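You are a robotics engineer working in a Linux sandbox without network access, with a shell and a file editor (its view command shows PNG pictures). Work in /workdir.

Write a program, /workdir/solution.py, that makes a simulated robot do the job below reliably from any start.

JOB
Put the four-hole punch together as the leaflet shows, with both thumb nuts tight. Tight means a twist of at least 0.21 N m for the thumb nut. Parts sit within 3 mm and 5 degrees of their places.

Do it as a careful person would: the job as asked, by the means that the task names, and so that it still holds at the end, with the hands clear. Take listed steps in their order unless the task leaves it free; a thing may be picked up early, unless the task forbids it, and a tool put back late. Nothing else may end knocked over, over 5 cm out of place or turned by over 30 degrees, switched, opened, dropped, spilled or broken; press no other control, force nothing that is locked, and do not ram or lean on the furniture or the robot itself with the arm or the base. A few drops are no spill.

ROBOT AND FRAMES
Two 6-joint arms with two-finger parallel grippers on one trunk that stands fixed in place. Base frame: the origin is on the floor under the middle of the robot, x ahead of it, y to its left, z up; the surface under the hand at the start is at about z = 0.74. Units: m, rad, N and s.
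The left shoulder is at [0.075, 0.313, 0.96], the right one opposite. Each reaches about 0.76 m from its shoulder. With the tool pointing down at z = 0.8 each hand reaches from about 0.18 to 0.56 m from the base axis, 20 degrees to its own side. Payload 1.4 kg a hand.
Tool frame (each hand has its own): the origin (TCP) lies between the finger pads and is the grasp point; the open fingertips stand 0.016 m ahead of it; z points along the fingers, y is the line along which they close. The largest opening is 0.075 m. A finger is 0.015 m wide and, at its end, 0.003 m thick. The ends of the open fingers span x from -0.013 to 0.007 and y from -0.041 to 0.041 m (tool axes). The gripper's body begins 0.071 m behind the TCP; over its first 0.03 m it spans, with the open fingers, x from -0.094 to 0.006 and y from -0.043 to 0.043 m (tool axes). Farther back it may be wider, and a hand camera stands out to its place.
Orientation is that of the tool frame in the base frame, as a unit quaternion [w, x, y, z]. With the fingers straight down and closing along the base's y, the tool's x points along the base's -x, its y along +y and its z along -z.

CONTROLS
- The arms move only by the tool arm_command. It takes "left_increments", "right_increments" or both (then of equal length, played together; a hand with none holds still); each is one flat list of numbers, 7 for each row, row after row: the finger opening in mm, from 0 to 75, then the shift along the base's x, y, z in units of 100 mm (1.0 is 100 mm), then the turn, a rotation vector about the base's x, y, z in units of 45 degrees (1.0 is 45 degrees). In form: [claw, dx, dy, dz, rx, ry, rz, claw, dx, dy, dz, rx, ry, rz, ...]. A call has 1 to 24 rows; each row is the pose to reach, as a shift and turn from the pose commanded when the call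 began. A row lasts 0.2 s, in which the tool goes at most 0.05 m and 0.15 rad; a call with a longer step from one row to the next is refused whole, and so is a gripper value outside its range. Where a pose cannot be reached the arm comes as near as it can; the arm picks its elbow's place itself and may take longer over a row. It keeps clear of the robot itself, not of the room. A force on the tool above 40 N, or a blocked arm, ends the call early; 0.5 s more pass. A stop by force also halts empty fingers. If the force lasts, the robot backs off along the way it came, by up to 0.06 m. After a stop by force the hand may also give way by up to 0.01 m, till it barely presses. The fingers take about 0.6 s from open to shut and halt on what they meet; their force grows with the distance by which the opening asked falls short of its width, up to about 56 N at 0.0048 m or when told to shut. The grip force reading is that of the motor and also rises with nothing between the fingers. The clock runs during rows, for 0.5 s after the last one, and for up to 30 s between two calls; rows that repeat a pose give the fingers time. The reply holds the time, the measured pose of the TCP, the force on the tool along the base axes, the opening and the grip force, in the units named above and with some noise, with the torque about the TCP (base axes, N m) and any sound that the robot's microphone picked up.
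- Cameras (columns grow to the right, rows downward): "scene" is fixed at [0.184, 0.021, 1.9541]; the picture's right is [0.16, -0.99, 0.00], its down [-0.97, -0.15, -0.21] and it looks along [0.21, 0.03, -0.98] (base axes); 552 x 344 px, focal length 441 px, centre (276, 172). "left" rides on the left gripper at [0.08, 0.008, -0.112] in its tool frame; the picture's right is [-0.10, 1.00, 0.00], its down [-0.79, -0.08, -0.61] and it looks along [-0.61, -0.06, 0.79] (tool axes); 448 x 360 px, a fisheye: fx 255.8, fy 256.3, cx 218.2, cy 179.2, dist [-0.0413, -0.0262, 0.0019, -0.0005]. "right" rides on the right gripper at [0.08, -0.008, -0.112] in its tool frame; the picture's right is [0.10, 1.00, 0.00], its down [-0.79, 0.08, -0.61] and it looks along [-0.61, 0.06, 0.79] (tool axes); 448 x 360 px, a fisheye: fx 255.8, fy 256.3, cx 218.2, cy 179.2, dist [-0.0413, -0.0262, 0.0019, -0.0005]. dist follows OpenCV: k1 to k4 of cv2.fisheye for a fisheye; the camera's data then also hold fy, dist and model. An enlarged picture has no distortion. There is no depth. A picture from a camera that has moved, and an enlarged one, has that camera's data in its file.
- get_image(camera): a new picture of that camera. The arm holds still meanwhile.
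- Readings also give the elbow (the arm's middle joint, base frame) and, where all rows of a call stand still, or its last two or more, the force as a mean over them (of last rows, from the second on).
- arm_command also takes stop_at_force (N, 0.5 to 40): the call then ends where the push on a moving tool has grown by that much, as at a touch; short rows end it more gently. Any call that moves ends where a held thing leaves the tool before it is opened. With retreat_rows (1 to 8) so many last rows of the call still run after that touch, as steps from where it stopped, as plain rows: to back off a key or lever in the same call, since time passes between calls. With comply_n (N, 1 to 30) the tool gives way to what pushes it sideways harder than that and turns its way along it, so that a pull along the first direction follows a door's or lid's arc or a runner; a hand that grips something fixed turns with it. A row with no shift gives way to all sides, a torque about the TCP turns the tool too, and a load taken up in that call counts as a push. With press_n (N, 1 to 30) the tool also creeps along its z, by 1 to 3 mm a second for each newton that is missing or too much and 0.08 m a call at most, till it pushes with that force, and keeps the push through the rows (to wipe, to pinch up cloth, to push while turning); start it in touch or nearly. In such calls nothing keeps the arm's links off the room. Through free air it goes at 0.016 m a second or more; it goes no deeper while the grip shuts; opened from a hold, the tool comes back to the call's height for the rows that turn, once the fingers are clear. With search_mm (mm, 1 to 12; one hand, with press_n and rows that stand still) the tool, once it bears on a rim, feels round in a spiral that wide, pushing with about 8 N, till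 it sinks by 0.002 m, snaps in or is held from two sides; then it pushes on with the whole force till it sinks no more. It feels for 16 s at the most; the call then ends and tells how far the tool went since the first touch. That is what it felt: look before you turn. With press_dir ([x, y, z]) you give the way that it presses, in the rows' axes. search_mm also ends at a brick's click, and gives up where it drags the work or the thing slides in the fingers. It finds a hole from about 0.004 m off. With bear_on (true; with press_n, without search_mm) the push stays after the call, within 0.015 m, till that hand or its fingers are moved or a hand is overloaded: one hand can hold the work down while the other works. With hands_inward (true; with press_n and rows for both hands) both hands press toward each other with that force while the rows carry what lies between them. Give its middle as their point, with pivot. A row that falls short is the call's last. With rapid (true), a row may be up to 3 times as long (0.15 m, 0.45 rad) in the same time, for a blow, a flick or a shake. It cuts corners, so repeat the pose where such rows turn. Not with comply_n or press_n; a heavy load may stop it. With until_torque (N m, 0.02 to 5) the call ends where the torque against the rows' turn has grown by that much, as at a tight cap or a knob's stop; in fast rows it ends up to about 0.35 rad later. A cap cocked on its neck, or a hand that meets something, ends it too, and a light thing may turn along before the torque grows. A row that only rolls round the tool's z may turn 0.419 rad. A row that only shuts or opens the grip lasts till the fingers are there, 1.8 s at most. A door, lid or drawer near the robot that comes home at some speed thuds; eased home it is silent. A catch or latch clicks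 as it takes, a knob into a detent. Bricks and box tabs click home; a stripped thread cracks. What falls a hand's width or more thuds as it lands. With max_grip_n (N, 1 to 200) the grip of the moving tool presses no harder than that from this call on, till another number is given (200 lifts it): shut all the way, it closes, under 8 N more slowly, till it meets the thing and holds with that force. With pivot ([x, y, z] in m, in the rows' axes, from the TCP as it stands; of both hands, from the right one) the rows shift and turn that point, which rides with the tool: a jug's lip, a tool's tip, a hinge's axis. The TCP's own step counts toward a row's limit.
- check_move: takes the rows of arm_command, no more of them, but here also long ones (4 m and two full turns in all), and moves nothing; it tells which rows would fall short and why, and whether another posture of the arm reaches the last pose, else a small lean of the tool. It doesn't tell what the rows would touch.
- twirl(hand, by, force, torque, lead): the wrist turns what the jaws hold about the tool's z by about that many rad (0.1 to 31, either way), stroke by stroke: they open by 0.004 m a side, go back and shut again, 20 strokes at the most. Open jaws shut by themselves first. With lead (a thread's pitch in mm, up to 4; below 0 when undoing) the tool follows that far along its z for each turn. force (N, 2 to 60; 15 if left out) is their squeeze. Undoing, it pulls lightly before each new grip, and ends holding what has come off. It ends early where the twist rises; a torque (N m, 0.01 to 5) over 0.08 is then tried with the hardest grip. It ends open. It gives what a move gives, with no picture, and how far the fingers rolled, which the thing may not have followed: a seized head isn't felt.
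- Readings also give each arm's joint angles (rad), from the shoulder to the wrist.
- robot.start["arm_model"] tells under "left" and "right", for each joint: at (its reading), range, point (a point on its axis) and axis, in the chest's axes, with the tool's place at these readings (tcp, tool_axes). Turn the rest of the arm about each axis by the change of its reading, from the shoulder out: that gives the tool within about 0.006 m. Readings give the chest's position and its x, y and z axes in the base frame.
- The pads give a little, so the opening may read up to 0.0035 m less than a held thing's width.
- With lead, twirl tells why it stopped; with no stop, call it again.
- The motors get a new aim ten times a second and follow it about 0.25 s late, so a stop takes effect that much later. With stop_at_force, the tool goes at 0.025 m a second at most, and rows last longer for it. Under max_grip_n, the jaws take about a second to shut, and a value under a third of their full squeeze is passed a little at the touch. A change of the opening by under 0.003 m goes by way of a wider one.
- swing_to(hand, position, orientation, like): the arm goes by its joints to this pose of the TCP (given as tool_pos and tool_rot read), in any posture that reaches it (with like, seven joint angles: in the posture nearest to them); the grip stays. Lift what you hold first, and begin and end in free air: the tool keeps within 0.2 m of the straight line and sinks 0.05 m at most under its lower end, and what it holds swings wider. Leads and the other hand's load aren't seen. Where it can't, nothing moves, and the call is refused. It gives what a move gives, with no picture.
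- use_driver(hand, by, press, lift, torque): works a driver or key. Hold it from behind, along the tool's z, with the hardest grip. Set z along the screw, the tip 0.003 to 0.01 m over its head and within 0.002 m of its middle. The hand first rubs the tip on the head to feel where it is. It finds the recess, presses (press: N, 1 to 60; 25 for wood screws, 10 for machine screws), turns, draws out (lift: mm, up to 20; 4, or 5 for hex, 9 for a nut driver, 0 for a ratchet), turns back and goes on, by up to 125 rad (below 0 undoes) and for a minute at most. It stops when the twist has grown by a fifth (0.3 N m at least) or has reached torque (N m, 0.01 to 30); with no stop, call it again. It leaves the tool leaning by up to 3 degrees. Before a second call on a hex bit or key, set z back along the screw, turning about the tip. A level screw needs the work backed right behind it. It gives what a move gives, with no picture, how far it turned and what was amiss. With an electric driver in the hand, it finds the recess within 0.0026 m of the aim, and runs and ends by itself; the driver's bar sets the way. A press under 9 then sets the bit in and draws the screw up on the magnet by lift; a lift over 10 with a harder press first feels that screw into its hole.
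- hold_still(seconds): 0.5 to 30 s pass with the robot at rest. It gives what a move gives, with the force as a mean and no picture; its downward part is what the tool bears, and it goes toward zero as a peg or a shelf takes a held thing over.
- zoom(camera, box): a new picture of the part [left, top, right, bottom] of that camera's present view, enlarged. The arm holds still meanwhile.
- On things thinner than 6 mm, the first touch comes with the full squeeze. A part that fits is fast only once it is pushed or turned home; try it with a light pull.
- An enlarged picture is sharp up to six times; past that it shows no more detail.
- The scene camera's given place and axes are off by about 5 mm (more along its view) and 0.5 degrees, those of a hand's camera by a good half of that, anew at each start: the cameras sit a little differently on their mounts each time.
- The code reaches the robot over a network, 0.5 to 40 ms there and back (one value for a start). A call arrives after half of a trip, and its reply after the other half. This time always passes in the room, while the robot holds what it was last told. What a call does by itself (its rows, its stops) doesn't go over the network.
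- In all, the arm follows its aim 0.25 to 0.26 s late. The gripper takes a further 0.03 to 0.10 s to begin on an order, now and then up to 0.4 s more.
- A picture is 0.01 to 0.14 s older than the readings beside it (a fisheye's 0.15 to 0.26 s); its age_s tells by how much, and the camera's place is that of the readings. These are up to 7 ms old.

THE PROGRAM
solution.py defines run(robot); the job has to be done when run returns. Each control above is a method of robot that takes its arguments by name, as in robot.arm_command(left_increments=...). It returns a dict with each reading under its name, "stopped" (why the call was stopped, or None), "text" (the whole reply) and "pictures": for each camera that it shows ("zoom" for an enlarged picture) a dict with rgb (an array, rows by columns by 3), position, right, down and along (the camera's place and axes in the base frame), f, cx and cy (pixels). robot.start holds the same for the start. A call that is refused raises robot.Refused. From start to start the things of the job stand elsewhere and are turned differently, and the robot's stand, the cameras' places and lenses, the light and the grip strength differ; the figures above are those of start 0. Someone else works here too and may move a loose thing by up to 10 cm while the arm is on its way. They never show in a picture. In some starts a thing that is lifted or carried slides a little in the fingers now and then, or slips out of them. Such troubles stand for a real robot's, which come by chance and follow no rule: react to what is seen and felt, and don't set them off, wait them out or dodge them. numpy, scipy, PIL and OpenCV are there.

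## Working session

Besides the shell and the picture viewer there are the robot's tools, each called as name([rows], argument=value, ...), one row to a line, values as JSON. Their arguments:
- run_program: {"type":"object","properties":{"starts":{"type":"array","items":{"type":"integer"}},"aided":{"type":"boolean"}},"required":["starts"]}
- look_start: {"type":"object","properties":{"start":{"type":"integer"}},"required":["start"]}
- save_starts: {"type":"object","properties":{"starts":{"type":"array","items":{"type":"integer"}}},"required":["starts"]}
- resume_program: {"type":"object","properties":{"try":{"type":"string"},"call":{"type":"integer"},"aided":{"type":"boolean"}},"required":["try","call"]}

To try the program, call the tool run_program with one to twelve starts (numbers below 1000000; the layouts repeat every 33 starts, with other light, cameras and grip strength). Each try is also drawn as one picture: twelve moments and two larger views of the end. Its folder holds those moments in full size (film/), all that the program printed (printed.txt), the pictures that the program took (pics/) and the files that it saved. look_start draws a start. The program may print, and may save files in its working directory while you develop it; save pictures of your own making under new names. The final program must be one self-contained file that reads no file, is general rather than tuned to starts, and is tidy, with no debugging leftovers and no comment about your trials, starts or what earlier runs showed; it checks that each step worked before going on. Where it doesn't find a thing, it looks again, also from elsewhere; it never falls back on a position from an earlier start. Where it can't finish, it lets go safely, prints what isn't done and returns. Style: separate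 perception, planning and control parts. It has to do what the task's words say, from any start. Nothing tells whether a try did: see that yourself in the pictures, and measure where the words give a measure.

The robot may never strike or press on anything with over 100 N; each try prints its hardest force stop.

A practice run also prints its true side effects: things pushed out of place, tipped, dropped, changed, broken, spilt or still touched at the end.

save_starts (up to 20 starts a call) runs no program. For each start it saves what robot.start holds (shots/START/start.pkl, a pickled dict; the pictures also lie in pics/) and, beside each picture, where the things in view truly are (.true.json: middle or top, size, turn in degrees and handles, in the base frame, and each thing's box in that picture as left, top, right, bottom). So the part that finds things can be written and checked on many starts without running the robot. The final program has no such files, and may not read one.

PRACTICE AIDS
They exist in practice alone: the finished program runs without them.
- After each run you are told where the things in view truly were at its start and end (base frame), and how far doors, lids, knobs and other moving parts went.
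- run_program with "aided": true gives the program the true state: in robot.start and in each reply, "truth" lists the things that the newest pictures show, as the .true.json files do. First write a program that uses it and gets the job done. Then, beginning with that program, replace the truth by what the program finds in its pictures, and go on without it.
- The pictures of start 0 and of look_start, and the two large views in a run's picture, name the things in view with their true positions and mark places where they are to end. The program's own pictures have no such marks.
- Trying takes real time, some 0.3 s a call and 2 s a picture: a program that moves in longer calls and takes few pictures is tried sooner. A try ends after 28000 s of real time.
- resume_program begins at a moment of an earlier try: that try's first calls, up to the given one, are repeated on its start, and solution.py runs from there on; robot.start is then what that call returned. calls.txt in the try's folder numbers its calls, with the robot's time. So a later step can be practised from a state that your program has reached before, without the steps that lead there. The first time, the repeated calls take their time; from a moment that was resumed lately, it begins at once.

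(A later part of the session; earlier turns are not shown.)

```bash
cd /workdir; cat src/e_scene.py
```

```text
from d_calib import *  #DBG


# =============================================================================
# Perception: finding the things on the table
# =============================================================================

# The spread of a pose that is known to lie flat at its height.
LEVEL = np.array([1e-4, 1e-4, 0.05, 0.01, 0.01, 1e-5])


class Chart:
    """A grid over the table, seen from above: rows run along x, columns along y."""

    CORNER, SIZE = np.array([0.10, -0.80]), np.array([0.76, 1.60])

    def __init__(self, cell):
        self.cell = cell
        self.shape = tuple(np.round(self.SIZE / cell).astype(int))

    def point(self, index):
        """The x and y of a cell given by its flat index."""
        return self.CORNER + np.stack(np.unravel_index(index, self.shape), -1) * self.cell

    def pixels(self, points):
        return ((np.asarray(points)[..., :2] - self.CORNER) / self.cell)[..., ::-1]

    def disc(self, radius):
        steps = np.arange(-int(radius / self.cell), int(radius / self.cell) + 1) * self.cell
        return (np.hypot(*np.meshgrid(steps, steps)) <= radius).astype(np.uint8)

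    def votes(self, sheets, height):
        """How many pictures show each material in each cell of the level plane at that height."""
        plane = np.array([[0, self.cell, self.CORNER[0]], [self.cell, 0, self.CORNER[1]],
                          [0, 0, TABLE + height], [0, 0, 1]])
        one_vote = np.eye(8, dtype=np.uint8).view(np.uint64)[:, 0]
        total = np.zeros(self.shape, np.uint64)
        for sheet in sheets:
            warp = sheet.lens @ inverse(sheet.shot.tool @ sheet.shot.model.mount)[:3] @ plane
            total += one_vote[cv2.warpPerspective(sheet.materials, warp, self.shape[::-1],
                                                  flags=cv2.WARP_INVERSE_MAP | cv2.INTER_NEAREST)]
        return total.view(np.uint8).reshape(self.shape + (8,)).astype(np.float32)

    def shares(self, sheets, height, doubt=0.01):
        """The share of the pictures that show each material, less where there are few."""
        votes = self.votes(sheets, height)
        return votes / (votes[..., BARE:].sum(2, keepdims=True) + doubt)

    def match(self, share, box, yaws):
        """The level pose at which a rectangle is best filled by a share, and best stands out."""
        steps = np.arange(-0.21, 0.2101, self.cell)
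        best = (-np.inf, None)
        near_robot = int((0.2 - self.CORNER[0]) / self.cell)
        for yaw in yaws:
            local = grid(steps, steps) @ about(2, yaw)[:2, :2]
            outside = (np.abs(local - box[:2].mean(1)) - np.diff(box[:2])[:, 0] / 2).max(1)
            inner, rim = outside < 0, (outside >= 0) & (outside < 14 * MM)
            kernel = np.float32(inner / inner.sum() - 0.7 * rim / rim.sum()).reshape(len(steps), -1)
            response = cv2.filter2D(share, -1, kernel, borderType=cv2.BORDER_REPLICATE)
            response[:near_robot] = 0
            if response.max() > best[0]:
                best = (response.max(), on_table(*self.point(response.argmax()), yaw))
        return best


@dataclass
class Sheet:
    """The materials in one picture, less those that known things account for."""

    shot: Shot
    lens: np.ndarray
    materials: np.ndarray


def sheets_of(shots, known=()):
    return [Sheet(shot, np.array([[view.focal, 0, view.centre[0]], [0, view.focal, view.centre[1]], [0, 0, 1]]),
                  view.unexplained(known)) for shot in shots for view in shot.views()]


def align_wrist(model, shots):
    """Find the wrist's offsets roughly: those at which the pictures agree best on the coloured things."""
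    chart, sheets = Chart(7 * MM), sheets_of(shots)

    def agreement(offsets):
        model.errors = model.USUAL.copy()
        model.errors[3:6] = offsets
        model.errors[9:12] -= model.miss_in_middle(model.errors)
        votes = chart.votes(sheets, 12 * MM)
        coloured = votes[..., BLUE:STEEL]
        return (coloured * (coloured - 1)).sum() / (1 + ((votes[..., BARE:].sum(2) - 1) * coloured.sum(2)).sum())

    best = np.zeros(3)
    for joint, step, count in ((0, 0.03, 7), (1, 0.02, 5), (2, 0.02, 5), (0, 0.012, 3), (1, 0.01, 2), (2, 0.01, 2)):
        best = max(best + np.outer(np.arange(-count, count + 1) * step, np.eye(3)[joint]), key=agreement)
    agreement(best)


def spot_large(shots, kind, known):
    """A rough place for a bar or a rack by its colour; None if there is no such patch."""
    chart, box = Chart(6 * MM), kind.shape.boxes[0]
    share = chart.shares(sheets_of(shots, known), 0.7 * box[2, 1], 0.3)[..., kind.materials[0]]
    for thing in known:
        if thing.kind.materials[0] == kind.materials[0]:
            share = np.ascontiguousarray(share)
            paint_hull(share, chart.pixels(thing.pieces[0]), 0)
    score, place = chart.match(np.ascontiguousarray(share), box, np.radians(np.arange(-90, 90, 3)))
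    log('spot', kind.name, '%.2f' % score, place[:2, 3] * 1e3, '%.0f' % np.degrees(yaw_of(place)))  #DBG
    return Thing(kind, place) if score > 0.3 else None


def end_for_end(thing):
    """The pose of a bar turned round within its own outline."""
    middle = shift(thing.shape.middle)
    return thing.place @ middle @ pose(about(2, np.pi)) @ inverse(middle)


def sight(shots, things, reach, swing=0.0):
    """Find bars and racks by their edges in each shot that shows enough of them."""
    sightings = []
    for shot in shots:
        for thing in things:
            views = [view.crop(thing.bounds, reach + 0.2 * swing) for view in shot.views() if view.takes_in(thing)]
            others = [other for other in things if other is not thing]
            if sum(Trace.of(view, thing.shape, thing.place, others).lengths.sum() for view in views) > 350:
                fit = locate(views, thing.shape, thing.place, [0.02] * 3 + [reach] * 3, reach, others, swing)
                if fit.share > 0.45:
                    sightings.append(Sighting.of(shot.model, shot.posture, thing, views[0].camera, fit))
    return sightings


def best_reading(shots, choices, others=()):
    """Of several things that fill one outline, the one whose holes the pictures show."""
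    scores = np.zeros(len(choices))
    nudges = grid([0], [0], [0], *[[-1.5 * MM, 0, 1.5 * MM]] * 2, [0])
    for view in views_of(shots):
        view = view.crop(choices[0].bounds, 5 * MM)
        for index, thing in enumerate(choices):
            holes = Shape(rims=thing.shape.rims / MM)
            length = Trace.of(view, holes, thing.place, others).lengths.sum()
            if length > 20:
                scores[index] += length * (edge_scores([view], holes, thing.place, nudges, MM, others).max() - 0.3)
    log('reading', [t.kind.name for t in choices], scores)  #DBG
    return choices[scores.argmax()]


def right_way_round(shots, thing, kinds, others):
    ways = [Thing(kind, place) for kind in kinds for place in (thing.place, end_for_end(thing))]
    return best_reading(shots, ways, others)


def find_bars(models, shots, known):
    """Find the four bars, and calibrate the arms by them."""
    bars = []
    for kind in (BASE, BED, HANDLE, GUIDE):
        bars += filter(None, [spot_large(shots, kind, known + bars)])
    calibrate(models, sight(shots, bars, 18 * MM, 0.04))
    for bar in bars:
        if not bar.kind.reversible:
            bar.place = right_way_round(shots, bar, [bar.kind], [other for other in bars if other is not bar]).place
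    calibrate(models, sight(shots, bars, 5 * MM))
    return bars


def find_racks(shots, known):
    racks = []
    while len(racks) < 2 and (rack := spot_large(shots, DIE_RACK, known + racks)):
        views = best_views(shots, rack.middle, 0.15, 6)
        rack.place = refine(views, Shape([PLATE]), rack.place, LEVEL, 6 * MM, known).place
        racks.append(right_way_round(shots, rack, (DIE_RACK, PIN_RACK), known))
    return racks


def find_leaflet(shots, known):
    """Find the leaflet by the red bars in its lowest row of pictures, then by its lines."""
    chart = Chart(6 * MM)
    share = np.ascontiguousarray(chart.shares(sheets_of(shots, known), 47 * MM, 0.5)[..., RED])
    score, place = chart.match(share, np.array([[16, 38], [-177, 85]]) * MM, np.radians(np.arange(-30, 31, 3)))
    views = best_views(shots, carry(place, [0.04, 0, 0.07]), 0.35, 5, known)
    fit = locate(views, LEAFLET.shape, place @ LEAFLET_LEAN, LEVEL, 70 * MM, known, 0.15)
    log('leaflet %.2f %.2f' % (score, fit.share), place[:2, 3] * 1e3, fit.place[:2, 3] * 1e3, '%.0f' % np.degrees(yaw_of(fit.place)))  #DBG
    return Thing(LEAFLET, fit.place) if fit.share > 0.35 else None


def bare_table(shots):
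    """A mask, on the finest chart, of where the table top is."""
    chart = Chart(8 * MM)
    bare = np.uint8(chart.shares(sheets_of(shots), 0, 0.5)[..., BARE] > 0.6)
    _, labels, sizes, _ = cv2.connectedComponentsWithStats(cv2.morphologyEx(bare, cv2.MORPH_OPEN, chart.disc(16 * MM)))
    top = np.zeros(Chart(2 * MM).shape, np.uint8)
    paint_hull(top, 4 * np.argwhere(labels == 1 + sizes[1:, cv2.CC_STAT_AREA].argmax())[:, ::-1], 1)
    return top > 0


def best_views(shots, point, radius, count, others=()):
    """The views that show a point in the most detail, cropped to a radius around it."""
    around = point + grid(*[[-8 * MM, 8 * MM]] * 2, [0])
    ranked = []
    for view in views_of(shots):
        if view.local(point)[2] > 0.05 and view.shows(view.project(around)).all():
            hidden = np.zeros(len(around), bool)
            for other in others:
                if np.linalg.norm(other.middle - point) < 0.25:
                    hidden |= other.hides(around, view.eye)
            size = np.linalg.norm(point - view.eye) / view.focal
            ranked.append((size * (1 + 2 * hidden.mean()), len(ranked), view))
    return [view.crop([point], radius) for _, _, view in sorted(ranked)[:count]]


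# -- small parts ----------------------------------------------------------------

# How much each material at a pixel speaks for a piece of a small part; bright steel mirrors what is near.
LOOKS_MIRROR = np.array([0, 0, 0, -0.1, -0.1, -0.05, 0.6, 0])
LOOKS_STEEL = np.array([0, -0.1, 0, -0.5, -0.5, -0.3, 1, 0.1])
LOOKS_BLACK = np.array([0, -0.8, 0.4, -1, -1, -1, 0.4, 1])
LOOKS_BRASS = np.array([0, -1, -1, 1, -1, -0.3, -0.7, -0.3])
LOOKS_WIRE = np.array([0, -0.3, -0.5, 1, -0.5, 0, -0.3, 0])
LOOKS = {DIE: (LOOKS_MIRROR, LOOKS_STEEL), COLLAR: (LOOKS_BLACK,), NUT: (LOOKS_BRASS, LOOKS_BRASS),
         SPRING: (LOOKS_WIRE,), PIN: (LOOKS_MIRROR, LOOKS_BLACK)}
CLEAR_EVIDENCE = {DIE: 220, COLLAR: 450, NUT: 700, SPRING: 250, PIN: 200}


def tipped_axes(kind):
    """Directions in which the axis of a small part can point when it leans or lies."""
    tilts = {PIN: (30, 45, 58, 70, 82, 110), DIE: (22, 90, 110), NUT: (20, 125)}.get(kind, (22, 90))
    axes = []
    for tilt in np.radians(tilts):
        count = round((36 if kind is PIN else 14) * np.sin(tilt))
        axes += [about(2, yaw) @ about(1, tilt) @ UP for yaw in np.arange(count) * 2 * np.pi / count]
    return axes


@dataclass
class Guess:
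    """A small part that may be there, the evidence for it, and by how many pixels each view disagrees."""

    thing: Thing
    evidence: float
    colour: float
    edges: float
    nudges: list

    @property
    def plausible(self):
        return self.evidence > 85 and self.edges > (0.17 if self.thing.kind is SPRING else 0.3)

    @property
    def clear(self):
        return self.evidence > CLEAR_EVIDENCE[self.thing.kind] and self.edges > 0.5


class Inspection:
    """Weighs what a few views show at one spot against the known kinds of small part."""

    STEP = 1.2 * MM
    OFFSETS = grid(*[np.arange(-8, 9)] * 2)

    def __init__(self, views, others):
        self.views = views
        self.others = [other for other in others if any(view.takes_in(other) for view in views)]
        self.materials = [view.unexplained(self.others) for view in views]

    def maps(self, view, materials, thing):
        """For each offset across a view: the area of fitting colour and the length of fitting edge.

        Beside each stands the most that it could be; all are in millimetres.
        """
        size = view.pixel_size(thing.middle)
        step, pieces = self.STEP / size, thing.pieces
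        corner = view.project(thing.middle) - 32 * step
        canvas = np.zeros((65, 65), np.uint8)
        for index in np.argsort([-np.linalg.norm(piece.mean(0) - view.eye) for piece in pieces]):
            paint_hull(canvas, (view.project(pieces[index]) - corner) / step, int(index) + 1)
        rows, columns = np.nonzero(cv2.erode(canvas, np.ones((2, 2), np.uint8)))
        looks = np.array(LOOKS[thing.kind])[canvas[rows, columns] - 1] * (self.STEP / MM) ** 2
        moves = self.OFFSETS[:, None] * step
        pixels = np.float32(corner + (np.c_[columns, rows] - 0.5) * step) + np.float32(moves)
        seen = cv2.remap(materials, pixels, None, cv2.INTER_NEAREST, borderValue=HIDDEN)
        trace = Trace.of(view, thing.shape, thing.place, self.others).thinned(120)
        edges = trace.support(trace.pixels + moves, self.STEP) if len(trace.points) else 0 * moves[:, 0, 0]
        return np.stack(np.broadcast_arrays(looks[np.arange(len(rows)), seen].sum(1), looks.max(1).sum(),
                                            edges * size / MM, trace.lengths.sum() * size / MM), -1)

    def weigh(self, thing, shifts):
        """The best of some shifts for a thing; each view may be off by a little."""
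        weight = 1.0 if thing.kind is SPRING else 4.0
        lowest = thing.corners[:, 2].min() + shifts[:, 2] - TABLE
        total = -1500 * np.maximum(lowest, 0) - 50000 * np.maximum(-lowest - 1.5 * MM, 0)
        choices = []
        for view, materials in zip(self.views, self.materials):
            maps = self.maps(view, materials, thing)
            step = self.STEP / view.pixel_size(thing.middle)
            moves = (view.project(thing.middle + shifts) - view.project(thing.middle)) / step
            nudges = self.OFFSETS - moves[:, None]
            scores = maps @ [1, 0, weight, -0.33 * weight] - 12 * np.square(nudges).sum(2)
            total += scores.max(1) / len(self.views)
            choices.append((maps[scores.argmax(1)], nudges[np.arange(len(shifts)), scores.argmax(1)] * step))
        best = total.argmax()
        colour, area, edges, length = sum(maps[best] for maps, _ in choices) + 1e-9
        return Guess(Thing(thing.kind, shift(shifts[best]) @ thing.place), total[best], colour / area, edges / length,
                     [nudges[best] for _, nudges in choices])

    def polish(self, guess, tilt):
        """Fit a guess to the edges; the tilt is how freely its axis may turn."""
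        thing = guess.thing
        views = [view.nudged(nudge) for view, nudge in zip(self.views, guess.nudges)]
        fit = refine(views, thing.shape, thing.place, [tilt] * 3 + [0.002, 0.002, 0.001], 1.5 * MM, self.others)
        return self.weigh(Thing(thing.kind, fit.place), np.zeros((1, 3)))

    def with_axis(self, kind, axis, point):
        """The best guess for a part that rests with its bulk near a point; None if that is too high or low."""
        bottom, top = kind.shape.cylinders[-1, 2:4]
        place = pose(rotation_onto(UP, axis), point) @ shift([0, 0, -(bottom + top) / 2])
        clear = carry(place, kind.shape.corners)[:, 2].min() - TABLE
        if abs(axis[2]) > 0.99 or -10 * MM < clear < 15 * MM:
            steps = np.arange(-3, 4) * 2 * MM
            return self.weigh(Thing(kind, raised(place, -clear)), grid(steps, steps, np.arange(3) * 2.5 * MM))

    def propped(self, thing):
        """Whether a part that leans has something to lean on."""
        if abs(thing.place[2, 2]) < 0.35:
            return True
        return any(other.contains(thing.corners, 4 * MM).any() for other in self.others)

    def identify(self, point, kinds):
        """The most likely small part near a point; None if nothing fits."""
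        standing = [self.with_axis(kind, axis, point) for kind in kinds
                    for axis in ([UP] if kind.reversible else [UP, -UP])]
        guesses = [self.polish(guess, 0.01) for guess in standing if guess]
        best = max(guesses, key=lambda guess: guess.evidence, default=None)
        if best and best.edges > 0.15 and best.evidence > -20 and not best.clear:
            tipped = [self.with_axis(kind, axis, point) for kind in kinds for axis in tipped_axes(kind)]
            for guess in sorted(filter(None, tipped), key=lambda guess: -guess.evidence)[:4]:
                guess = self.polish(self.polish(guess, 0.15), 0.15)
                guess.evidence -= 15 if self.propped(guess.thing) else 150
                guesses.append(guess)
        self.ranking = sorted(guesses, key=lambda guess: -guess.evidence)  #DBG
        best = max(guesses, key=lambda guess: guess.evidence, default=None)
        return best if best and best.plausible else None


def blobs(shots, known):
    """Points where the pictures agree on a small patch that nothing known accounts for.

    Each comes with its clearness and the kinds of part that have its colour, the clearest first.
    """
    chart, sheets, found = Chart(3 * MM), sheets_of(shots, known), []
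    heights = np.array([6, 12, 17, 23, 31, 43, 50]) * MM
    palettes = ((STEEL, (DIE, COLLAR)), (BLACK, (COLLAR, PIN, DIE)), (YELLOW, (NUT, SPRING)))
    core, ring = chart.disc(6.5 * MM), chart.disc(27 * MM) - np.pad(chart.disc(18 * MM), 3)
    kernel = np.float32(np.pad(core, 7) / core.sum() - 1.6 * ring / ring.sum())
    layers = [chart.shares(sheets, height, 1.0) for height in heights]
    for material, kinds in palettes:
        stack = np.array([cv2.filter2D(layer[..., material], -1, kernel) for layer in layers])
        response = stack.max(0)
        for index in np.flatnonzero((response > 0.2) & (response == cv2.dilate(response, chart.disc(12 * MM)))):
            height = heights[stack.reshape(len(heights), -1)[:, index].argmax()]
            found.append((response.flat[index], np.r_[chart.point(index), TABLE + height], kinds))
    return sorted(found, key=lambda blob: -blob[0])


def find_small_parts(shots, known, wanted):
    """The small parts that the shots show besides the known things; wanted counts them by kind."""
    parts, wanted, misses = [], dict(wanted), 0
    for clearness, point, kinds in blobs(shots, known):
        kinds = [kind for kind in kinds if wanted.get(kind)]
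        if not kinds or any(part.contains(point[None], 5 * MM)[0] for part in parts) or any(
                thing.contains(point[None], 0)[0] for thing in known):
            continue
        views = best_views(shots, point, 55 * MM, 4, known + parts)
        inspection = Inspection(views, known + parts)
        guess = inspection.identify(point, kinds) if len(views) > 1 else None
        if len(views) > 1: log('blob %.2f' % clearness, (point - TABLE * UP) * 1e3, len(views), 'OK' if guess else '--', ' | '.join('%s t%.0f %.0f c%.2f e%.2f' % (g.thing.kind.name, np.degrees(g.thing.tilt), g.evidence, g.colour, g.edges) for g in inspection.ranking[:3]))  #DBG
        if guess:
            parts.append(guess.thing)
            wanted[guess.thing.kind] -= 1
        misses += guess is None
        if misses > 40:
            break
    return parts
```

```bash
cd /workdir; cat src/f_plan.py src/g_arm.py
```

```text
from e_scene import *  #DBG


# =============================================================================
# Planning: room for the hand, grasps, moves and routes
# =============================================================================

OPEN = 75 * MM
HOVER = 45 * MM


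class Relief:
    """The height of all things over the table, widened by each of a few clearances."""

    CLEARANCES = np.array([0, 2, 4, 6, 10, 14, 20]) * MM

    def __init__(self, things):
        self.chart = Chart(2 * MM)
        heights = np.full(self.chart.shape, TABLE, np.float32)
        pieces = [(piece[:, 2].max() + (3 * MM if thing.kind.small and not thing.seated else 0), piece)
                  for thing in things for piece in thing.pieces]
        for top, piece in sorted(pieces, key=lambda pair: pair[0]):
            paint_hull(heights, self.chart.pixels(piece), float(top))
        self.layers = np.array([cv2.dilate(heights, self.chart.disc(c + 1e-6)).ravel() for c in self.CLEARANCES])

    def depths(self, poses, points):
        """For each layer and pose, how far the deepest of the points lies under the relief."""
        x, y, z = np.moveaxis(np.float32(poses[:, :3, :3]) @ np.float32(points.T) + np.float32(poses[:, :3, 3:]), 1, 0)
        rows, columns = (np.clip((values - low) / self.chart.cell + 0.5, 0, size - 1).astype(np.int32)
                         for values, low, size in zip((x, y), self.chart.CORNER, self.chart.shape))
        cells = rows * self.chart.shape[1] + columns
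        return np.array([(layer[cells] - z).max(1) for layer in self.layers])

    def room(self, model, tools, opening):
        """The clearance around the hand at each tool pose; below zero where it would touch."""
        fingers = self.depths(tools, Gripper.finger_skin(opening)) < -1.2 * MM
        body = self.depths(tools, Gripper.body_skin(model.mount)) < -4 * MM
        return np.r_[-MM, self.CLEARANCES][(fingers[:-2] & body[2:]).sum(0)]


def strain(model, tools):
    """A cost for how near each tool pose takes the arm to its limits."""
    posture = model.posture(tools)
    spare = np.minimum(posture - model.kinematics.low, model.kinematics.high - posture) - 0.03
    spare[..., 2] = np.minimum(spare[..., 2], (posture[..., 2] - 0.1) / 4)
    return np.where((spare > 0).all(-1), (0.1 / np.maximum(spare, 0.004)).sum(-1) ** 1.5 / 3, np.inf)


def rate(model, relief, tools, kind):
    """The cost of gripping or letting go of a part at each tool pose; infinite where that can't be done."""
    flat = tools.reshape(-1, 4, 4)
    costs = np.full(len(flat), np.inf)
    some = np.flatnonzero(flat[:, 2, 2] < -0.15)
    if len(some):
        costs[some] = strain(model, flat[some]) + 0.3 * strain(model, raised(flat[some], HOVER))
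    some = np.flatnonzero(np.isfinite(costs))
    for first in range(0, len(some), 300):
        batch = some[first:first + 300]
        room = relief.room(model, flat[batch], kind.width + 4 * MM)
        costs[batch] += np.interp(room / MM, [0, 2, 4, 6, 10], [12, 4, 1.5, 0.6, 0], left=np.inf)
    return costs.reshape(tools.shape[:-2])


def opening_for(model, relief, tool, kind):
    """An opening that shares the room at a tool pose between the fingers' insides and outsides."""
    return min(OPEN, kind.width + 5 * MM + max(0, relief.room(model, tool[None], kind.width + 4 * MM)[0]))


@cache
def symmetries(kind):
    """The motions that leave a part looking the same."""
    middle = shift(kind.shape.middle)
    if not kind.small:
        return middle @ pose(about(2, np.pi * np.arange(1 + kind.reversible))) @ inverse(middle)
    spins = pose(about(2, np.radians(np.arange(0, 360, 12))))
    flip = middle @ pose(about(0, np.pi)) @ inverse(middle)
    return np.concatenate([spins, flip @ spins]) if kind.reversible else spins


SLANT_STEP = np.radians(7.5)


@cache
def grasps(kind):
    """Tool poses in a part's frame, in the order of their slant about the closing line, and a cost for each."""
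    count = 7 if not kind.small else 12 if kind.reversible else 24
    poses, costs = [], []
    offsets = [0] if kind.small else np.array([0, -15, 15, -30, 30]) * MM
    for yaw, offset in itertools.product([0] if kind.small else [0, np.pi], offsets):
        for slant in np.arange(-count, count + 1) * SLANT_STEP:
            rotation = tool_rotation(yaw, slant)
            sine, cosine = abs(np.sin(slant)), abs(np.cos(slant))
            pad = 16 * MM - (5.5 - 6.5 * cosine) / sine * MM if kind.small and sine > 0.75 else 9 * MM
            corners = (np.array([(-7 * MM, 0, 16 * MM - pad), (6 * MM, 0, 16 * MM - pad)]) @ rotation.T)[:, 2]
            upright = abs(slant) < np.pi / 2 + 0.01
            height = kind.grip - corners.min() if upright else kind.shape.height - 2.5 * MM - corners.max()
            poses.append(pose(rotation, [offset, kind.shape.middle[1], height]) @ shift([0, 0, -pad]))
            costs.append(min(slant ** 2, 1.5) + (offset / (12 * MM)) ** 2)
    return np.array(poses), np.array(costs)


@dataclass
class Station:
    """A pose at which a part is taken up or put down, and by how much it may lean when let go."""

    place: np.ndarray
    slack: float = 0.0
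    final: bool = False


@dataclass
class Move:
    """One arm takes a part up at a tool pose and brings it to a station."""

    model: ArmModel
    tool: np.ndarray
    station: Station
    cost: float


class Planner:
    """Finds the cheapest way to bring a part to one of its places, by way of the table if need be."""

    RELAY_COST = 5.0

    def __init__(self, models, thing, others, bare):
        self.models, self.thing, self.kind = models, thing, thing.kind
        self.relief = Relief(others)
        self.bare = bare
        self.grasps, self.grasp_costs = grasps(self.kind)
        self._ratings = {}

    def tools(self, station):
        return station.place @ symmetries(self.kind)[:, None] @ self.grasps

    def ratings(self, station):
        """The cost for each arm, symmetry and grasp at a station."""
        key = station.place.tobytes()
        if key not in self._ratings:
            self._ratings[key] = np.array([rate(model, self.relief, self.tools(station), self.kind)
                                           for model in self.models])
        return self._ratings[key]

    def taking(self, station):
        return self.ratings(station).min(1) + self.grasp_costs

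    def leaving(self, station):
        costs = self.ratings(station).min(1) * (2 if station.final else 1)
        steps = np.arange(-int(station.slack / SLANT_STEP), int(station.slack / SLANT_STEP) + 1)
        return ndimage.grey_erosion(costs, structure=-2.0 * steps[None] ** 2, mode="nearest")

    def free_spots(self, radius, most):
        """Well spread points on the bare table, around the middle, with that much free room."""
        chart = self.relief.chart
        taken = (self.relief.layers[0].reshape(chart.shape) > TABLE + MM) | ~self.bare
        room = cv2.distanceTransform(np.uint8(~taken), cv2.DIST_L2, 3).ravel() * chart.cell
        cells = np.flatnonzero(room > radius)
        points = chart.point(cells)
        merit = np.minimum(room[cells], radius + 30 * MM) - 0.12 * np.linalg.norm(points - [0.35, 0], axis=1)
        spots = []
        while len(spots) < most and np.isfinite(merit).any():
            spots.append(points[merit.argmax()])
            merit[np.linalg.norm(points - spots[-1], axis=1) < 70 * MM] = -np.inf
        return spots

    def standing_relays(self):
        slack = {PIN: 0, SPRING: SLANT_STEP}.get(self.kind, 2 * SLANT_STEP)
        return [Station(on_table(*spot, 0), slack + 1e-6) for spot in self.free_spots(35 * MM, 24)]

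    def lying_relays(self):
        lean = pose(about(1, np.radians(82 if self.kind is PIN else 90))) @ shift(-self.kind.shape.middle)
        lean = raised(lean, -carry(lean, self.kind.shape.corners)[:, 2].min())
        return [Station(on_table(*spot, yaw) @ lean, 3 * SLANT_STEP + 1e-6)
                for spot in self.free_spots(55 * MM, 6) for yaw in np.arange(6) * np.pi / 3]

    def bar_relays(self):
        places = on_table(*grid(np.arange(0.24, 0.6, 0.015), np.arange(-0.3, 0.31, 0.03),
                                np.radians(np.arange(0, 180 if self.kind.reversible else 360, 15))).T)
        middle = self.kind.shape.middle
        skin = self.kind.shape.skin[self.kind.shape.skin[:, 2] == 0]
        places = places[self.relief.depths(places, skin)[4] < MM]
        ends = self.relief.chart.pixels(rotate(places[:, None], self.kind.shape.bounds) + places[:, None, :3, 3])
        ends = np.clip(ends.round().astype(int), 0, np.array(self.bare.shape[::-1]) - 1)
        places = places[self.bare[ends[..., 1], ends[..., 0]].all(1)]
        return [Station(place) for place in places[::1 + len(places) // 120]]

    def cheapest(self, goals, relays):
        start = Station(self.thing.place)
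        stations = relays + goals
        taking = np.array([self.taking(station) for station in [start] + relays])
        leaving = np.array([self.leaving(station) for station in stations])
        moves = (taking[:, None] + leaving[None]).min((2, 3))
        to_go = np.r_[np.full(len(relays), np.inf), np.zeros(len(goals))]
        for _ in range(3):
            to_go[:len(relays)] = (moves[1:] + to_go).min(1) + self.RELAY_COST * (3 if self.kind is PIN else 1)
        best = (moves[0] + to_go).argmin()
        arm, grasp = np.unravel_index((taking[0] + leaving[best]).argmin(), leaving[best].shape)
        tool = self.tools(start)[self.ratings(start)[arm, :, grasp].argmin(), grasp]
        return Move(self.models[arm], tool, stations[best], moves[0, best] + to_go[best])

    def first_move(self, goals):
        """The first move on the cheapest way to a goal; None if there is no way."""
        relays = []
        move = self.cheapest(goals, relays)
        for more, tolerable in ((self.standing_relays, 12), (self.lying_relays, 40)) if self.kind.small else (
                (self.bar_relays, 20),):
            if move.cost > tolerable and np.isfinite(self.taking(Station(self.thing.place))).any():
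                relays += more()
                move = self.cheapest(goals, relays)
        return move if np.isfinite(move.cost) else None


def setting_down(model, relief, held, station):
    """The best tool pose for putting a part, held at a pose in the tool frame, down at a station."""
    steps = np.arange(-int(station.slack / 0.04), int(station.slack / 0.04) + 1) * 0.04
    hinge = unit(held.place[1, :3])
    leans = pose(turn(np.outer(steps, hinge)))
    places = station.place @ symmetries(held.kind)[:, None] @ leans
    lowest = (places[..., 2, :3] @ held.shape.corners.T).min(-1) + places[..., 2, 3]
    places = raised(places, carry(station.place, held.shape.corners)[:, 2].min() - lowest)
    tools = places @ inverse(held.place)
    costs = rate(model, relief, tools, held.kind) + 2 * (steps / SLANT_STEP) ** 2
    return tools.reshape(-1, 4, 4)[costs.argmin()] if np.isfinite(costs.min()) else None


def route(model, relief, start, end, points):
    """A dense path that takes the points, given in the tool frame, up over everything and down again."""
    first, last = model.posture(start), model.posture(end)
    first[2], last[2] = max(first[2], 0.1), max(last[2], 0.1)
    parts = np.linspace(0, 1, 50)[:, None]
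    middle = (first + last) / 2
    tucked = np.r_[middle[0], 0.55, 1.25, 0.9, 0, middle[5]]
    options = []
    for pull in (0, 0.5, 1):
        path = model.from_posture(first + parts * (last - first) + pull * np.sin(np.pi * parts) * (tucked - middle))
        lowest = (path[:, 2, :3] @ points.T).min(1) + path[:, 2, 3]
        need = np.maximum(relief.depths(path, points)[-1] + 22 * MM, TABLE + 70 * MM - lowest).clip(0)
        lift = ndimage.uniform_filter1d(ndimage.maximum_filter1d(need, 15), 9)
        path = raised(path, lift)
        options.append((lift.max() + 0.04 * pull + 0.02 * np.isinf(strain(model, path)).sum(), len(options), path))
    path = min(options)[2]
    return np.concatenate([line(start, path[0]), path, line(path[-1], end)])


def line(start, end):
    return twisted(start, np.linspace(0, 1, 11)[1:, None] * twist_between(start, end))
from f_plan import *  #DBG


# =============================================================================
# Control: one arm
# =============================================================================

def picture_pose(picture):
    """The pose of a picture's camera as the robot gives it."""
    left, _, right = np.linalg.svd(np.array([picture["right"], picture["down"], picture["along"]], float).T)
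    return pose(left @ right, picture["position"])


class Arm:
    """Moves one arm by true poses, and takes pictures with its camera."""

    ROW_SHIFT, ROW_TURN, ROWS = 45 * MM, 0.13, 24
    DITHER = np.array([0.6, 0.7, -0.8, 1.0, 0.8, 0.8])

    def __init__(self, robot, side):
        self.robot, self.side = robot, side
        self.reply = robot.start
        self.lens = robot.start["pictures"][side]
        self.kinematics = Kinematics(robot.start["arm_model"][side], robot.start["chest position"])
        self.given_mount = inverse(self.read) @ picture_pose(self.lens)
        self.model = ArmModel(self.kinematics, self.given_mount)
        self.aim = self.read
        self.grip = OPEN
        self.outward = np.sign(self.kinematics.shoulder[1])
        self.rest = pose(tool_rotation(1.45 * self.outward, 0), [0.1, 0.6 * self.outward, 1.0])

    def reading(self, name):
        return self.reply[f"{self.side}_{name}"]

    @property
    def read(self):
        rotation = Rotation.from_quat(self.reading("tool_rot"), scalar_first=True)
        return pose(rotation.as_matrix(), self.reading("tool_pos"))

    @property
    def tool(self):
        return self.model.true(self.read)

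    @property
    def goal(self):
        """The true pose that the arm was last sent to."""
        return self.model.true(self.aim)

    @property
    def opening(self):
        return self.reading("gripper_width")

    # -- moving ---------------------------------------------------------------

    def play(self, aims, grip=None, **options):
        """Run rows through poses given as the arm reads them; False if the arm was stopped."""
        self.grip = self.grip if grip is None else grip
        for first in range(0, len(aims), self.ROWS):
            chunk = np.asarray(aims[first:first + self.ROWS])
            twists = twist_between(self.aim, chunk)
            rows = np.c_[np.full(len(chunk), self.grip / MM), twists[:, 3:] * 10, twists[:, :3] * 4 / np.pi]
            self.reply = self.robot.arm_command(**{f"{self.side}_increments": rows.ravel().tolist()}, **options)
            if self.reply["stopped"]:
                log('stopped', self.side, self.reply["stopped"])  #DBG
                self.aim = self.read
                return False
            self.aim = chunk[-1]
        return True

    def swing(self, goal):
        """Go by the joints to a true pose; this also tells the robot afresh where the aim is."""
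        posture = self.model.posture(goal)
        self.aim = self.kinematics.forward(posture)
        quaternion = Rotation.from_matrix(self.aim[:3, :3]).as_quat(scalar_first=True)
        self.reply = self.robot.swing_to(hand=self.side, position=self.aim[:3, 3].tolist(),
                                         orientation=quaternion.tolist(),
                                         like=self.kinematics.readings(posture).tolist())

    def paced(self, path, speed):
        """Rows along a dense path of read poses that start and end gently."""
        path = np.concatenate([self.aim[None], path])
        twists = twist_between(path[:-1], path[1:])
        step = min(self.ROW_SHIFT, 0.2 * speed)
        cost = np.maximum(np.linalg.norm(twists[:, 3:], axis=1) / step,
                          np.linalg.norm(twists[:, :3], axis=1) / self.ROW_TURN)
        way = np.r_[0, np.cumsum(cost + 1e-9)]
        pace = np.ones(int(np.ceil(way[-1])) + 1)
        pace[[0, -1]] = 0.5
        marks = np.cumsum(pace) / pace.sum() * way[-1]
        index = np.clip(np.searchsorted(way, marks) - 1, 0, len(twists) - 1)
        part = (marks - way[index]) / (way[index + 1] - way[index])
        return twisted(path[index], twists[index] * part[:, None])

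    def dither(self, goal):
        """Rows that rock every joint ever less about its aim, so that friction leaves it there."""
        sizes = 0.015 * np.repeat((-1.0) ** np.arange(8) * np.linspace(1, 0.25, 8), 2)
        return self.kinematics.forward(self.model.posture(goal) + np.r_[sizes, 0][:, None] * self.DITHER)

    def follow(self, path, speed=0.15, grip=None, settle=False, **options):
        """Move along a dense path of true poses."""
        rows = self.paced(self.model.read(path), speed)
        if settle:
            rows = np.concatenate([rows, self.dither(path[-1])])
        return self.play(rows, grip, **options)

    def glide(self, goal, speed=0.08, grip=None, settle=False, **options):
        """Move straight to a true pose."""
        return self.follow(line(self.goal, goal), speed, grip, settle, **options)

    def land(self, goal, speed=0.06, **options):
        """Move straight to a true pose, then aim beyond it by what the joints' friction keeps back."""
        arrived = self.glide(goal, speed, **options)
        for _ in range(2):
            miss = twist_between(self.tool, goal)
            log('land miss', miss * 1e3)  #DBG
            if not arrived or np.linalg.norm(miss[3:]) < 1.2 * MM:
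                break
            arrived = self.play([self.model.read(twisted(self.goal, miss.clip(-0.005, 0.005)))] * 2, **options)
        return arrived

    def travel(self, goal, relief, load=None, grip=None, settle=False):
        """Go over everything on the table to a true pose; the load is a part at its pose in the tool frame."""
        points = [Gripper.finger_skin(OPEN), Gripper.body_skin(self.model.mount)]
        if load:
            points.append(carry(load.place, load.shape.skin))
        path = route(self.model, relief, self.goal, goal, np.vstack(points))
        return self.follow(path, 0.17 if load else 0.22, grip, settle)

    def park(self, relief):
        if np.linalg.norm(self.goal[:3, 3] - self.rest[:3, 3]) > 0.08:
            self.travel(self.rest, relief)

    def pause(self, seconds=0.5):
        self.reply = self.robot.hold_still(seconds=seconds)

    def set_grip(self, grip, **options):
        return self.play([self.aim], grip, **options)

    # -- looking --------------------------------------------------------------

    def zoom(self, box):
        return self.robot.zoom(camera=self.side, box=[float(edge) for edge in box])["pictures"]["zoom"]

    def shoot(self, boxes):
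        pictures = [self.zoom(box) for box in boxes]
        read = picture_pose(pictures[-1]) @ inverse(self.given_mount)
        return Shot(self.model, self.kinematics.backward(read), self.opening, pictures)

    def box_around(self, point, width):
        """The square of the fisheye picture that takes in so wide a field around a point."""
        x, y, z = carry(inverse(self.tool @ self.model.mount), point)
        angle = min(np.arctan2(np.hypot(x, y), z), 1.2)
        bent = angle * np.polyval(np.r_[self.lens["dist"][::-1], 1], angle ** 2)
        middle = np.array([self.lens["cx"], self.lens["cy"]]) + self.lens["f"] * bent * unit(np.array([x, y]))
        size = np.array(np.shape(self.lens["rgb"])[1::-1])
        half = np.clip(self.lens["f"] * np.arctan2(width / 2, np.linalg.norm([x, y, z])), 38, 140)
        middle = np.clip(middle, half, size - half)
        return np.r_[middle - half, middle + half]

    def look(self, point, width):
        return self.shoot([self.box_around(point, width)])

    def pose_at(self, bearing, radius, height, yaw, pitch):
        """A tool pose given from the shoulder, with angles counted toward the arm's own side."""
        x, y, _ = self.kinematics.shoulder + radius * about(2, self.outward * bearing)[:, 0]
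        return pose(tool_rotation(self.outward * (bearing + yaw), pitch), [x, y, height])
```

```bash
cd /workdir; cat src/h_scene.py dev/dbg.py exp/e2.py exp/e3.py dev/lib.py dev/par.sh dev/sheet.py; ls runs | tail -30
```

```text
from g_arm import *  #DBG


# =============================================================================
# The job: what lies where
# =============================================================================

class Unfinished(Exception):
    """The job can't be carried on."""


class Scene:
    """Keeps track of the things on the table by looking at them with the hands' cameras."""

    # Bearing, radius, height, yaw and pitch of the poses from which an arm surveys its half of the table.
    VIEWPOINTS = ((0.9, 0.24, 0.9, -1.2, 0.2), (0.7, 0.24, 0.94, -0.6, 0.1), (0.5, 0.4, 0.94, -1.2, -0.1),
                  (0.5, 0.48, 0.9, -1.2, 0.3), (0.3, 0.52, 0.94, -0.6, 0.5), (0.3, 0.48, 0.94, 1.2, 0.5),
                  (0.3, 0.36, 0.94, 0.9, 0.1), (-0.2, 0.36, 0.9, 1.2, 0.2), (-0.2, 0.52, 0.94, 0.3, 0.5),
                  (-0.2, 0.44, 0.94, -1.2, 0.1), (-0.5, 0.48, 0.94, -0.9, 0.4), (-0.8, 0.32, 0.98, 0.9, -0.1))
    TILES = ((30, 30, 230, 230), (206, 30, 406, 230))

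    def __init__(self, arms):
        self.arms = arms
        self.things = [Thing(TRUNK, on_table(0, 0, 0))]
        self.bare = None

    def all(self, *kinds):
        return [thing for thing in self.things if thing.kind in kinds]

    def besides(self, *things):
        return [thing for thing in self.things if thing not in things]

    @property
    def base(self):
        return self.all(BASE)[0]

    def first_shots(self, arm):
        """Survey an arm's half of the table, and find its camera's mount and its wrist's offsets."""
        shots, mounted = [], False
        for viewpoint in self.VIEWPOINTS:
            arm.swing(arm.pose_at(*viewpoint))
            if not mounted:
                arm.set_grip(55 * MM)
                arm.pause()
                mounted = fit_mount(arm.look(arm.tool[:3, 3], 90 * MM))
                arm.set_grip(OPEN)
            arm.pause()
            shots.append(arm.shoot(self.TILES))
        arm.swing(arm.rest)
        arm.model.table = table_colour(views_of(shots))
        align_wrist(arm.model, shots)
        return shots

    def survey(self):
        """Find everything, and the arms' errors with it."""
        for arm in self.arms:
            arm.swing(arm.rest)
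        shots = [shot for arm in self.arms for shot in self.first_shots(arm)]
        self.things += find_bars([arm.model for arm in self.arms], shots, self.things)
        self.things += find_racks(shots, self.things)
        self.things += filter(None, [find_leaflet(shots, self.things)])
        self.bare = bare_table(shots)
        self.things += find_small_parts(shots, self.things, {kind: kind.count for kind in SMALL_PARTS})
        for t in self.things: log('thing', t.kind.name, t.middle * 1e3, 'yaw %.0f tilt %.0f' % (np.degrees(yaw_of(t.place)), np.degrees(t.tilt)))  #DBG
        for a in self.arms: log('errors', a.model.errors * 1e3)  #DBG
import os, pickle, time
cv2.setNumThreads(1)
np.set_printoptions(precision=1, suppress=True, linewidth=200)
DBG = dict(n=0, robot=None, t=0.0, dir='.')
def log(*a):
    with open(DBG['dir'] + '/log.txt', 'a') as f: print('%5.0f %4.0f %4d' % (DBG['t'], time.process_time(), DBG.get('calls', 0)), *a, file=f)
def overlay(view, items=(), text=''):
    im = view.rgb.copy()
    edge = cv2.morphologyEx(view.masked.astype(np.uint8), cv2.MORPH_GRADIENT, np.ones((2, 2), np.uint8)) > 0
    im[edge] = (0, 160, 255)
    for k, t in enumerate(items):
        for u in Trace.of(view, t.shape, t.place, [o for o in items if o is not t]).pixels:
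            cv2.circle(im, (int(u[0] * 8), int(u[1] * 8)), 5, [(255, 0, 255), (0, 255, 0), (0, 255, 255)][k % 3], -1, shift=3)
    cv2.putText(im, text, (3, 14), 0, 0.45, (255, 0, 0), 1)
    return im
def show(tag, views, items=(), text=''):
    DBG['n'] += 1
    os.makedirs(DBG['dir'] + '/dbg', exist_ok=True)
    ims = [overlay(v, items, text) for v in views]; h = max(i.shape[0] for i in ims)
    cv2.imwrite(DBG['dir'] + '/dbg/%04d_%s.jpg' % (DBG['n'], tag), np.hstack([np.pad(i, ((0, h - i.shape[0]), (0, 0), (0, 0))) for i in ims])[:, :, ::-1], [cv2.IMWRITE_JPEG_QUALITY, 85])
    return DBG['n']
def dump(name, obj):
    os.makedirs(DBG['dir'] + '/dbg', exist_ok=True)
    pickle.dump(obj, open(DBG['dir'] + '/dbg/' + name + '.pkl', 'wb'))
class Spy:
    def __init__(s, robot): s.r = robot; s.start = robot.start; s.Refused = robot.Refused; s.truth = robot.start.get('truth'); DBG['calls'] = 0
    def __getattr__(s, k):
        def f(**kw):
            DBG['calls'] += 1
            r = getattr(s.r, k)(**kw); DBG['t'] = r.get('time', DBG['t']); s.truth = r.get('truth', s.truth); s.last = r
            extra = [l for l in r.get('text', '').split('\n') if k not in ('zoom', 'get_image') and not l.startswith(('left', 'right', 'time', 'chest')) and l.strip()]
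            if extra: log('  reply', k, extra)
            return r
        return f

def KINDS(): return {k.name: k for k in BARS + SMALL_PARTS + (DIE_RACK, PIN_RACK, LEAFLET, TRUNK)}
TRUE_NAMES = {'base': 'punch base', 'paper bed': 'paper bed', 'handle bar': 'press bar', 'guide bar': 'guide bar', 'die': 'punch die', 'spring': 'return spring', 'pin': 'punch pin', 'collar': 'spacer collar', 'thumb nut': 'thumb nut'}
def truth_near(thing):
    T = [t for t in (DBG['robot'].truth or []) if t['name'] == TRUE_NAMES.get(thing.kind.name)]
    if not T: return 'no truth'
    t = min(T, key=lambda t: np.linalg.norm(t['centre'] - thing.middle))
    return 'truth %s tilt %s yaw %s err %s' % (np.multiply(t['centre'], 1e3), t.get('tilt'), t.get('yaw'), (thing.middle - t['centre']) * 1e3)
def checkpoint(tag, scene):
    n = DBG['calls']; log('CHECKPOINT', tag, 'call', n)
    dump('ck_%s' % tag, dict(call=n, start=DBG['start'], bare=np.packbits(scene.bare), things=[(t.kind.name, t.place, t.seated) for t in scene.things],
         arms=[(a.model.errors, a.model.mount, a.model.table, a.aim, a.grip, {k: v for k, v in a.reply.items() if k != 'pictures'}) for a in scene.arms]))
def begin(robot, resume=None):
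    robot = DBG['robot'] = Spy(robot); DBG['start'] = robot.start
    if not resume: return robot, Scene([Arm(robot, s) for s in ('left', 'right')])
    D = pickle.load(open('/workdir/runs/%s/dbg/ck_%s.pkl' % resume, 'rb')); now = robot.start; DBG['start'] = robot.start = D['start']; DBG['calls'] = D['call']
    scene = Scene([Arm(robot, s) for s in ('left', 'right')])
    for a, d in zip(scene.arms, D['arms']): a.model.errors, a.model.mount, a.model.table, a.aim, a.grip, a.reply = d
    scene.things = [Thing(KINDS()[n], p, s) for n, p, s in D['things']]; scene.bare = np.unpackbits(D['bare']).reshape(Chart(.002).shape) > 0
    return robot, scene
def bulk(thing): return carry(thing.place, [0, 0, thing.shape.cylinders[-1, 2:4].mean()])
def pick(scene, thing, goals):
    others = scene.besides(thing); P = Planner([a.model for a in scene.arms], thing, others, scene.bare); m = P.first_move(goals)
    arm = [a for a in scene.arms if a.model is m.model][0]; relief = Relief(scene.things); kind = thing.kind
    for a in scene.arms:
        if a is not arm: a.park(relief)
    opening = opening_for(m.model, P.relief, m.tool, kind)
    log('PICK', kind.name, arm.side, 'cost %.1f' % m.cost, 'pitch %.0f' % np.degrees(np.arccos(-m.tool[2, 2])), 'opening', opening)
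    arm.travel(raised(m.tool, HOVER), relief, grip=opening, settle=True)
    shot = arm.look(thing.middle, 0.06); V = shot.views()
    I = Inspection(V, others); g = I.identify(bulk(thing), [kind])
    log('close', ' | '.join('%s t%.0f %.0f c%.2f e%.2f' % (g.thing.kind.name, np.degrees(g.thing.tilt), g.evidence, g.colour, g.edges) for g in I.ranking[:3]))
    log(' delta', (g.thing.middle - thing.middle) * 1e3, truth_near(g.thing)); show('pre', V, [g.thing]); dump('pre%d' % DBG['n'], (shot.posture, shot.opening, shot.pictures, g.thing.place))
    tool = shift(bulk(g.thing) - bulk(thing)) @ m.tool; thing.place = g.thing.place
    arm.glide(raised(tool, 0.03), settle=True); log('hover miss', twist_between(arm.tool, raised(tool, 0.03)) * 1e3)
    arm.land(tool); arm.set_grip(0); log('closed', arm.opening, arm.reading('gripper_force'), 'miss', twist_between(arm.tool, tool) * 1e3)
    held = Thing(kind, inverse(arm.tool) @ thing.place); held.place[1, 3] -= bulk(held)[1]
    arm.glide(raised(tool, 0.03)); arm.pause()
    shot = arm.look(carry(arm.tool, held.middle), 0.04); V = [View(p, arm.model.mount, hand=Gripper.finger_pieces(arm.opening + .002)) for p in shot.pictures]
    f = locate(V, kind.shape, held.place, [0.01, 0.05, 0.01, 0.003, 0.001, 0.003], 0.004, level=False); show('held', V, [Thing(kind, f.place)])
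    log('held', held.middle * 1e3, twist_between(held.place, f.place) * 1e3, '%.2f' % f.share, truth_near(Thing(kind, shot.tool @ f.place)))
    held.place = f.place
    return arm, held, m.station, P.relief
def place(scene, arm, thing, held, station, relief, depth):
    tool = setting_down(arm.model, relief, held, station)
    arm.travel(raised(tool, depth + 0.015), relief, held, settle=True)
    shot = arm.look(station.place[:3, 3], 0.16); V = shot.views(); base = scene.base
    f = locate(V, BASE.shape, base.place, [0.005, 0.005, 0.01, .005, .005, 0.002], 0.006, [Thing(thing.kind, shot.tool @ held.place)] + [t for t in scene.things if t.seated])
    move = f.place @ inverse(base.place); show('base', V, [Thing(BASE, f.place), Thing(thing.kind, shot.tool @ held.place)])
    d = carry(move, station.place[:3, 3]) - station.place[:3, 3]
    log('base fit', twist_between(base.place, f.place) * 1e3, 'at hole', d * 1e3, '%.2f' % f.share)
    tool = shift(d) @ tool
    arm.glide(raised(tool, depth + 0.008), settle=True); log('hover miss', twist_between(arm.tool, raised(tool, depth + 0.008)) * 1e3)
    arm.zoom(arm.box_around(station.place[:3, 3], .05)); log(truth_near(Thing(thing.kind, arm.tool @ held.place)), 'station', station.place[:3, 3] * 1e3)
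    arm.glide(raised(tool, depth), 0.03); log('miss', twist_between(arm.tool, tool) * 1e3, arm.reading('wrist_force'))
    arm.play([arm.aim] * 5, press_n=6, press_dir=[0, 0, -1], search_mm=4); log('after search', twist_between(arm.tool, tool) * 1e3, arm.reading('wrist_force'))
    shot = arm.look(station.place[:3, 3], 0.05); show('in', shot.views(), [Thing(thing.kind, shot.tool @ held.place)]); log(truth_near(Thing(thing.kind, arm.tool @ held.place)))
    arm.play([arm.aim], thing.kind.width + 0.01); log('opened', twist_between(arm.tool, tool) * 1e3)
    arm.glide(raised(tool, 0.04)); log('lifted miss', twist_between(arm.tool, raised(tool, 0.04)) * 1e3)
    thing.place = station.place; thing.seated = True
    shot = arm.look(station.place[:3, 3], 0.05); show('done', shot.views(), [Thing(thing.kind, move @ thing.place)]); log(truth_near(thing))
def run(robot):
    robot, scene = begin(robot, ('019_start7', 'survey'))
    goals = [Station(scene.base.place @ shift([x * MM, 0, 9 * MM]), 0, True) for x in HOLES]
    for thing in scene.all(DIE)[:2]:
        arm, held, station, relief = pick(scene, thing, goals); goals = [g for g in goals if g is not station]
        place(scene, arm, thing, held, station, relief, 7 * MM)
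    checkpoint('dies', scene)
def run(robot):
    robot, scene = begin(robot)
    scene.survey(); checkpoint('survey', scene); relief = Relief(scene.things); out = []; moves = []
    for kind, xs, z in [(DIE,HOLES,9),(BED,[0],16),(COLLAR,STUDS,26),(GUIDE,[0],38),(NUT,STUDS,54),(SPRING,HOLES,51),(PIN,HOLES,40),(HANDLE,[0],82)]:
        goals = [Station(scene.base.place @ shift([x * MM, 0, z * MM]), 0, True) for x in xs]
        for thing in scene.all(kind):
            P = Planner([a.model for a in scene.arms], thing, scene.besides(thing), scene.bare); m = P.first_move(goals)
            if m: moves.append((thing, m, opening_for(m.model, P.relief, m.tool, kind)))
            else: log('no move', kind.name, thing.middle * 1e3)
    for arm in scene.arms:
        for thing, m, opening in moves:
            if m.model is arm.model:
                arm.travel(raised(m.tool, HOVER), relief, grip=opening); arm.pause()
                shot = arm.look(thing.middle, 0.075 if thing.kind.small else 0.25)
                out.append((arm.side, scene.things.index(thing), shot.posture, shot.opening, shot.pictures, robot.truth, m.tool))
        arm.park(relief)
    dump('close', out)
import sys,glob,re,types
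def load(upto='y'):
    src=[f for f in sorted(glob.glob('/workdir/src/[a-y]_*.py')) if f.split('/')[-1][0]<=upto]
    m=types.ModuleType('sol'); sys.modules['sol']=m
    for i,f in enumerate(src):
        exec(compile(re.sub(r'(?m)^from [a-z]_\w+ import.*$','',open(f).read()),f,'exec'),m.__dict__)
        if i==0: exec(compile(open('/workdir/dev/dbg.py').read(),'dbg','exec'),m.__dict__)
    import os; m.DBG['dir']=os.environ.get('WDIR','/tmp/w'); os.makedirs('/tmp/w',exist_ok=True)
    return m
load()
#!/bin/bash
# par.sh script starts... : runs each start in own process, two at a time, separate logs
export OMP_NUM_THREADS=1; S=$1; shift
printf '%s\n' "$@" | xargs -P2 -I{} sh -c "rm -rf /tmp/w/{}; mkdir -p /tmp/w/{}; WDIR=/tmp/w/{} timeout 500 python3 /workdir/dev/$S {} > /tmp/w/{}/out.txt 2>&1"
for s in "$@"; do cat /tmp/w/$s/out.txt; done
import sys,glob
from PIL import Image, ImageDraw
def sheet(fs,out,cols=3,scale=1.0):
    ims=[Image.open(f).convert('RGB') for f in fs]
    w=int(max(i.width for i in ims)*scale); h=int(max(i.height for i in ims)*scale)
    rows=(len(ims)+cols-1)//cols
    W=Image.new('RGB',(w*cols,h*rows))
    for i,(im,f) in enumerate(zip(ims,fs)):
        if scale!=1: im=im.resize((int(im.width*scale),int(im.height*scale)),Image.LANCZOS)
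        ImageDraw.Draw(im).text((3,3),f.split('/')[-1][:-4],fill=(255,0,255))
        W.paste(im,(w*(i%cols),h*(i//cols)))
    W.save(out)
if __name__=='__main__':
    out=sys.argv[1]; cols=int(sys.argv[2]); scale=float(sys.argv[3])
    sheet(sys.argv[4:],out,cols,scale)
012_start9
013_start0
013_start1
013_start13
013_start15
013_start16
013_start18
013_start2
013_start3
013_start6
013_start8
014_start15
014_start8
015_start8
016_start8
017_start8
018_start0
018_start10
018_start11
018_start16
018_start17
018_start18
018_start2
018_start7
019_start7
020_start7
021_start0
021_start16
021_start18
021_start2
```

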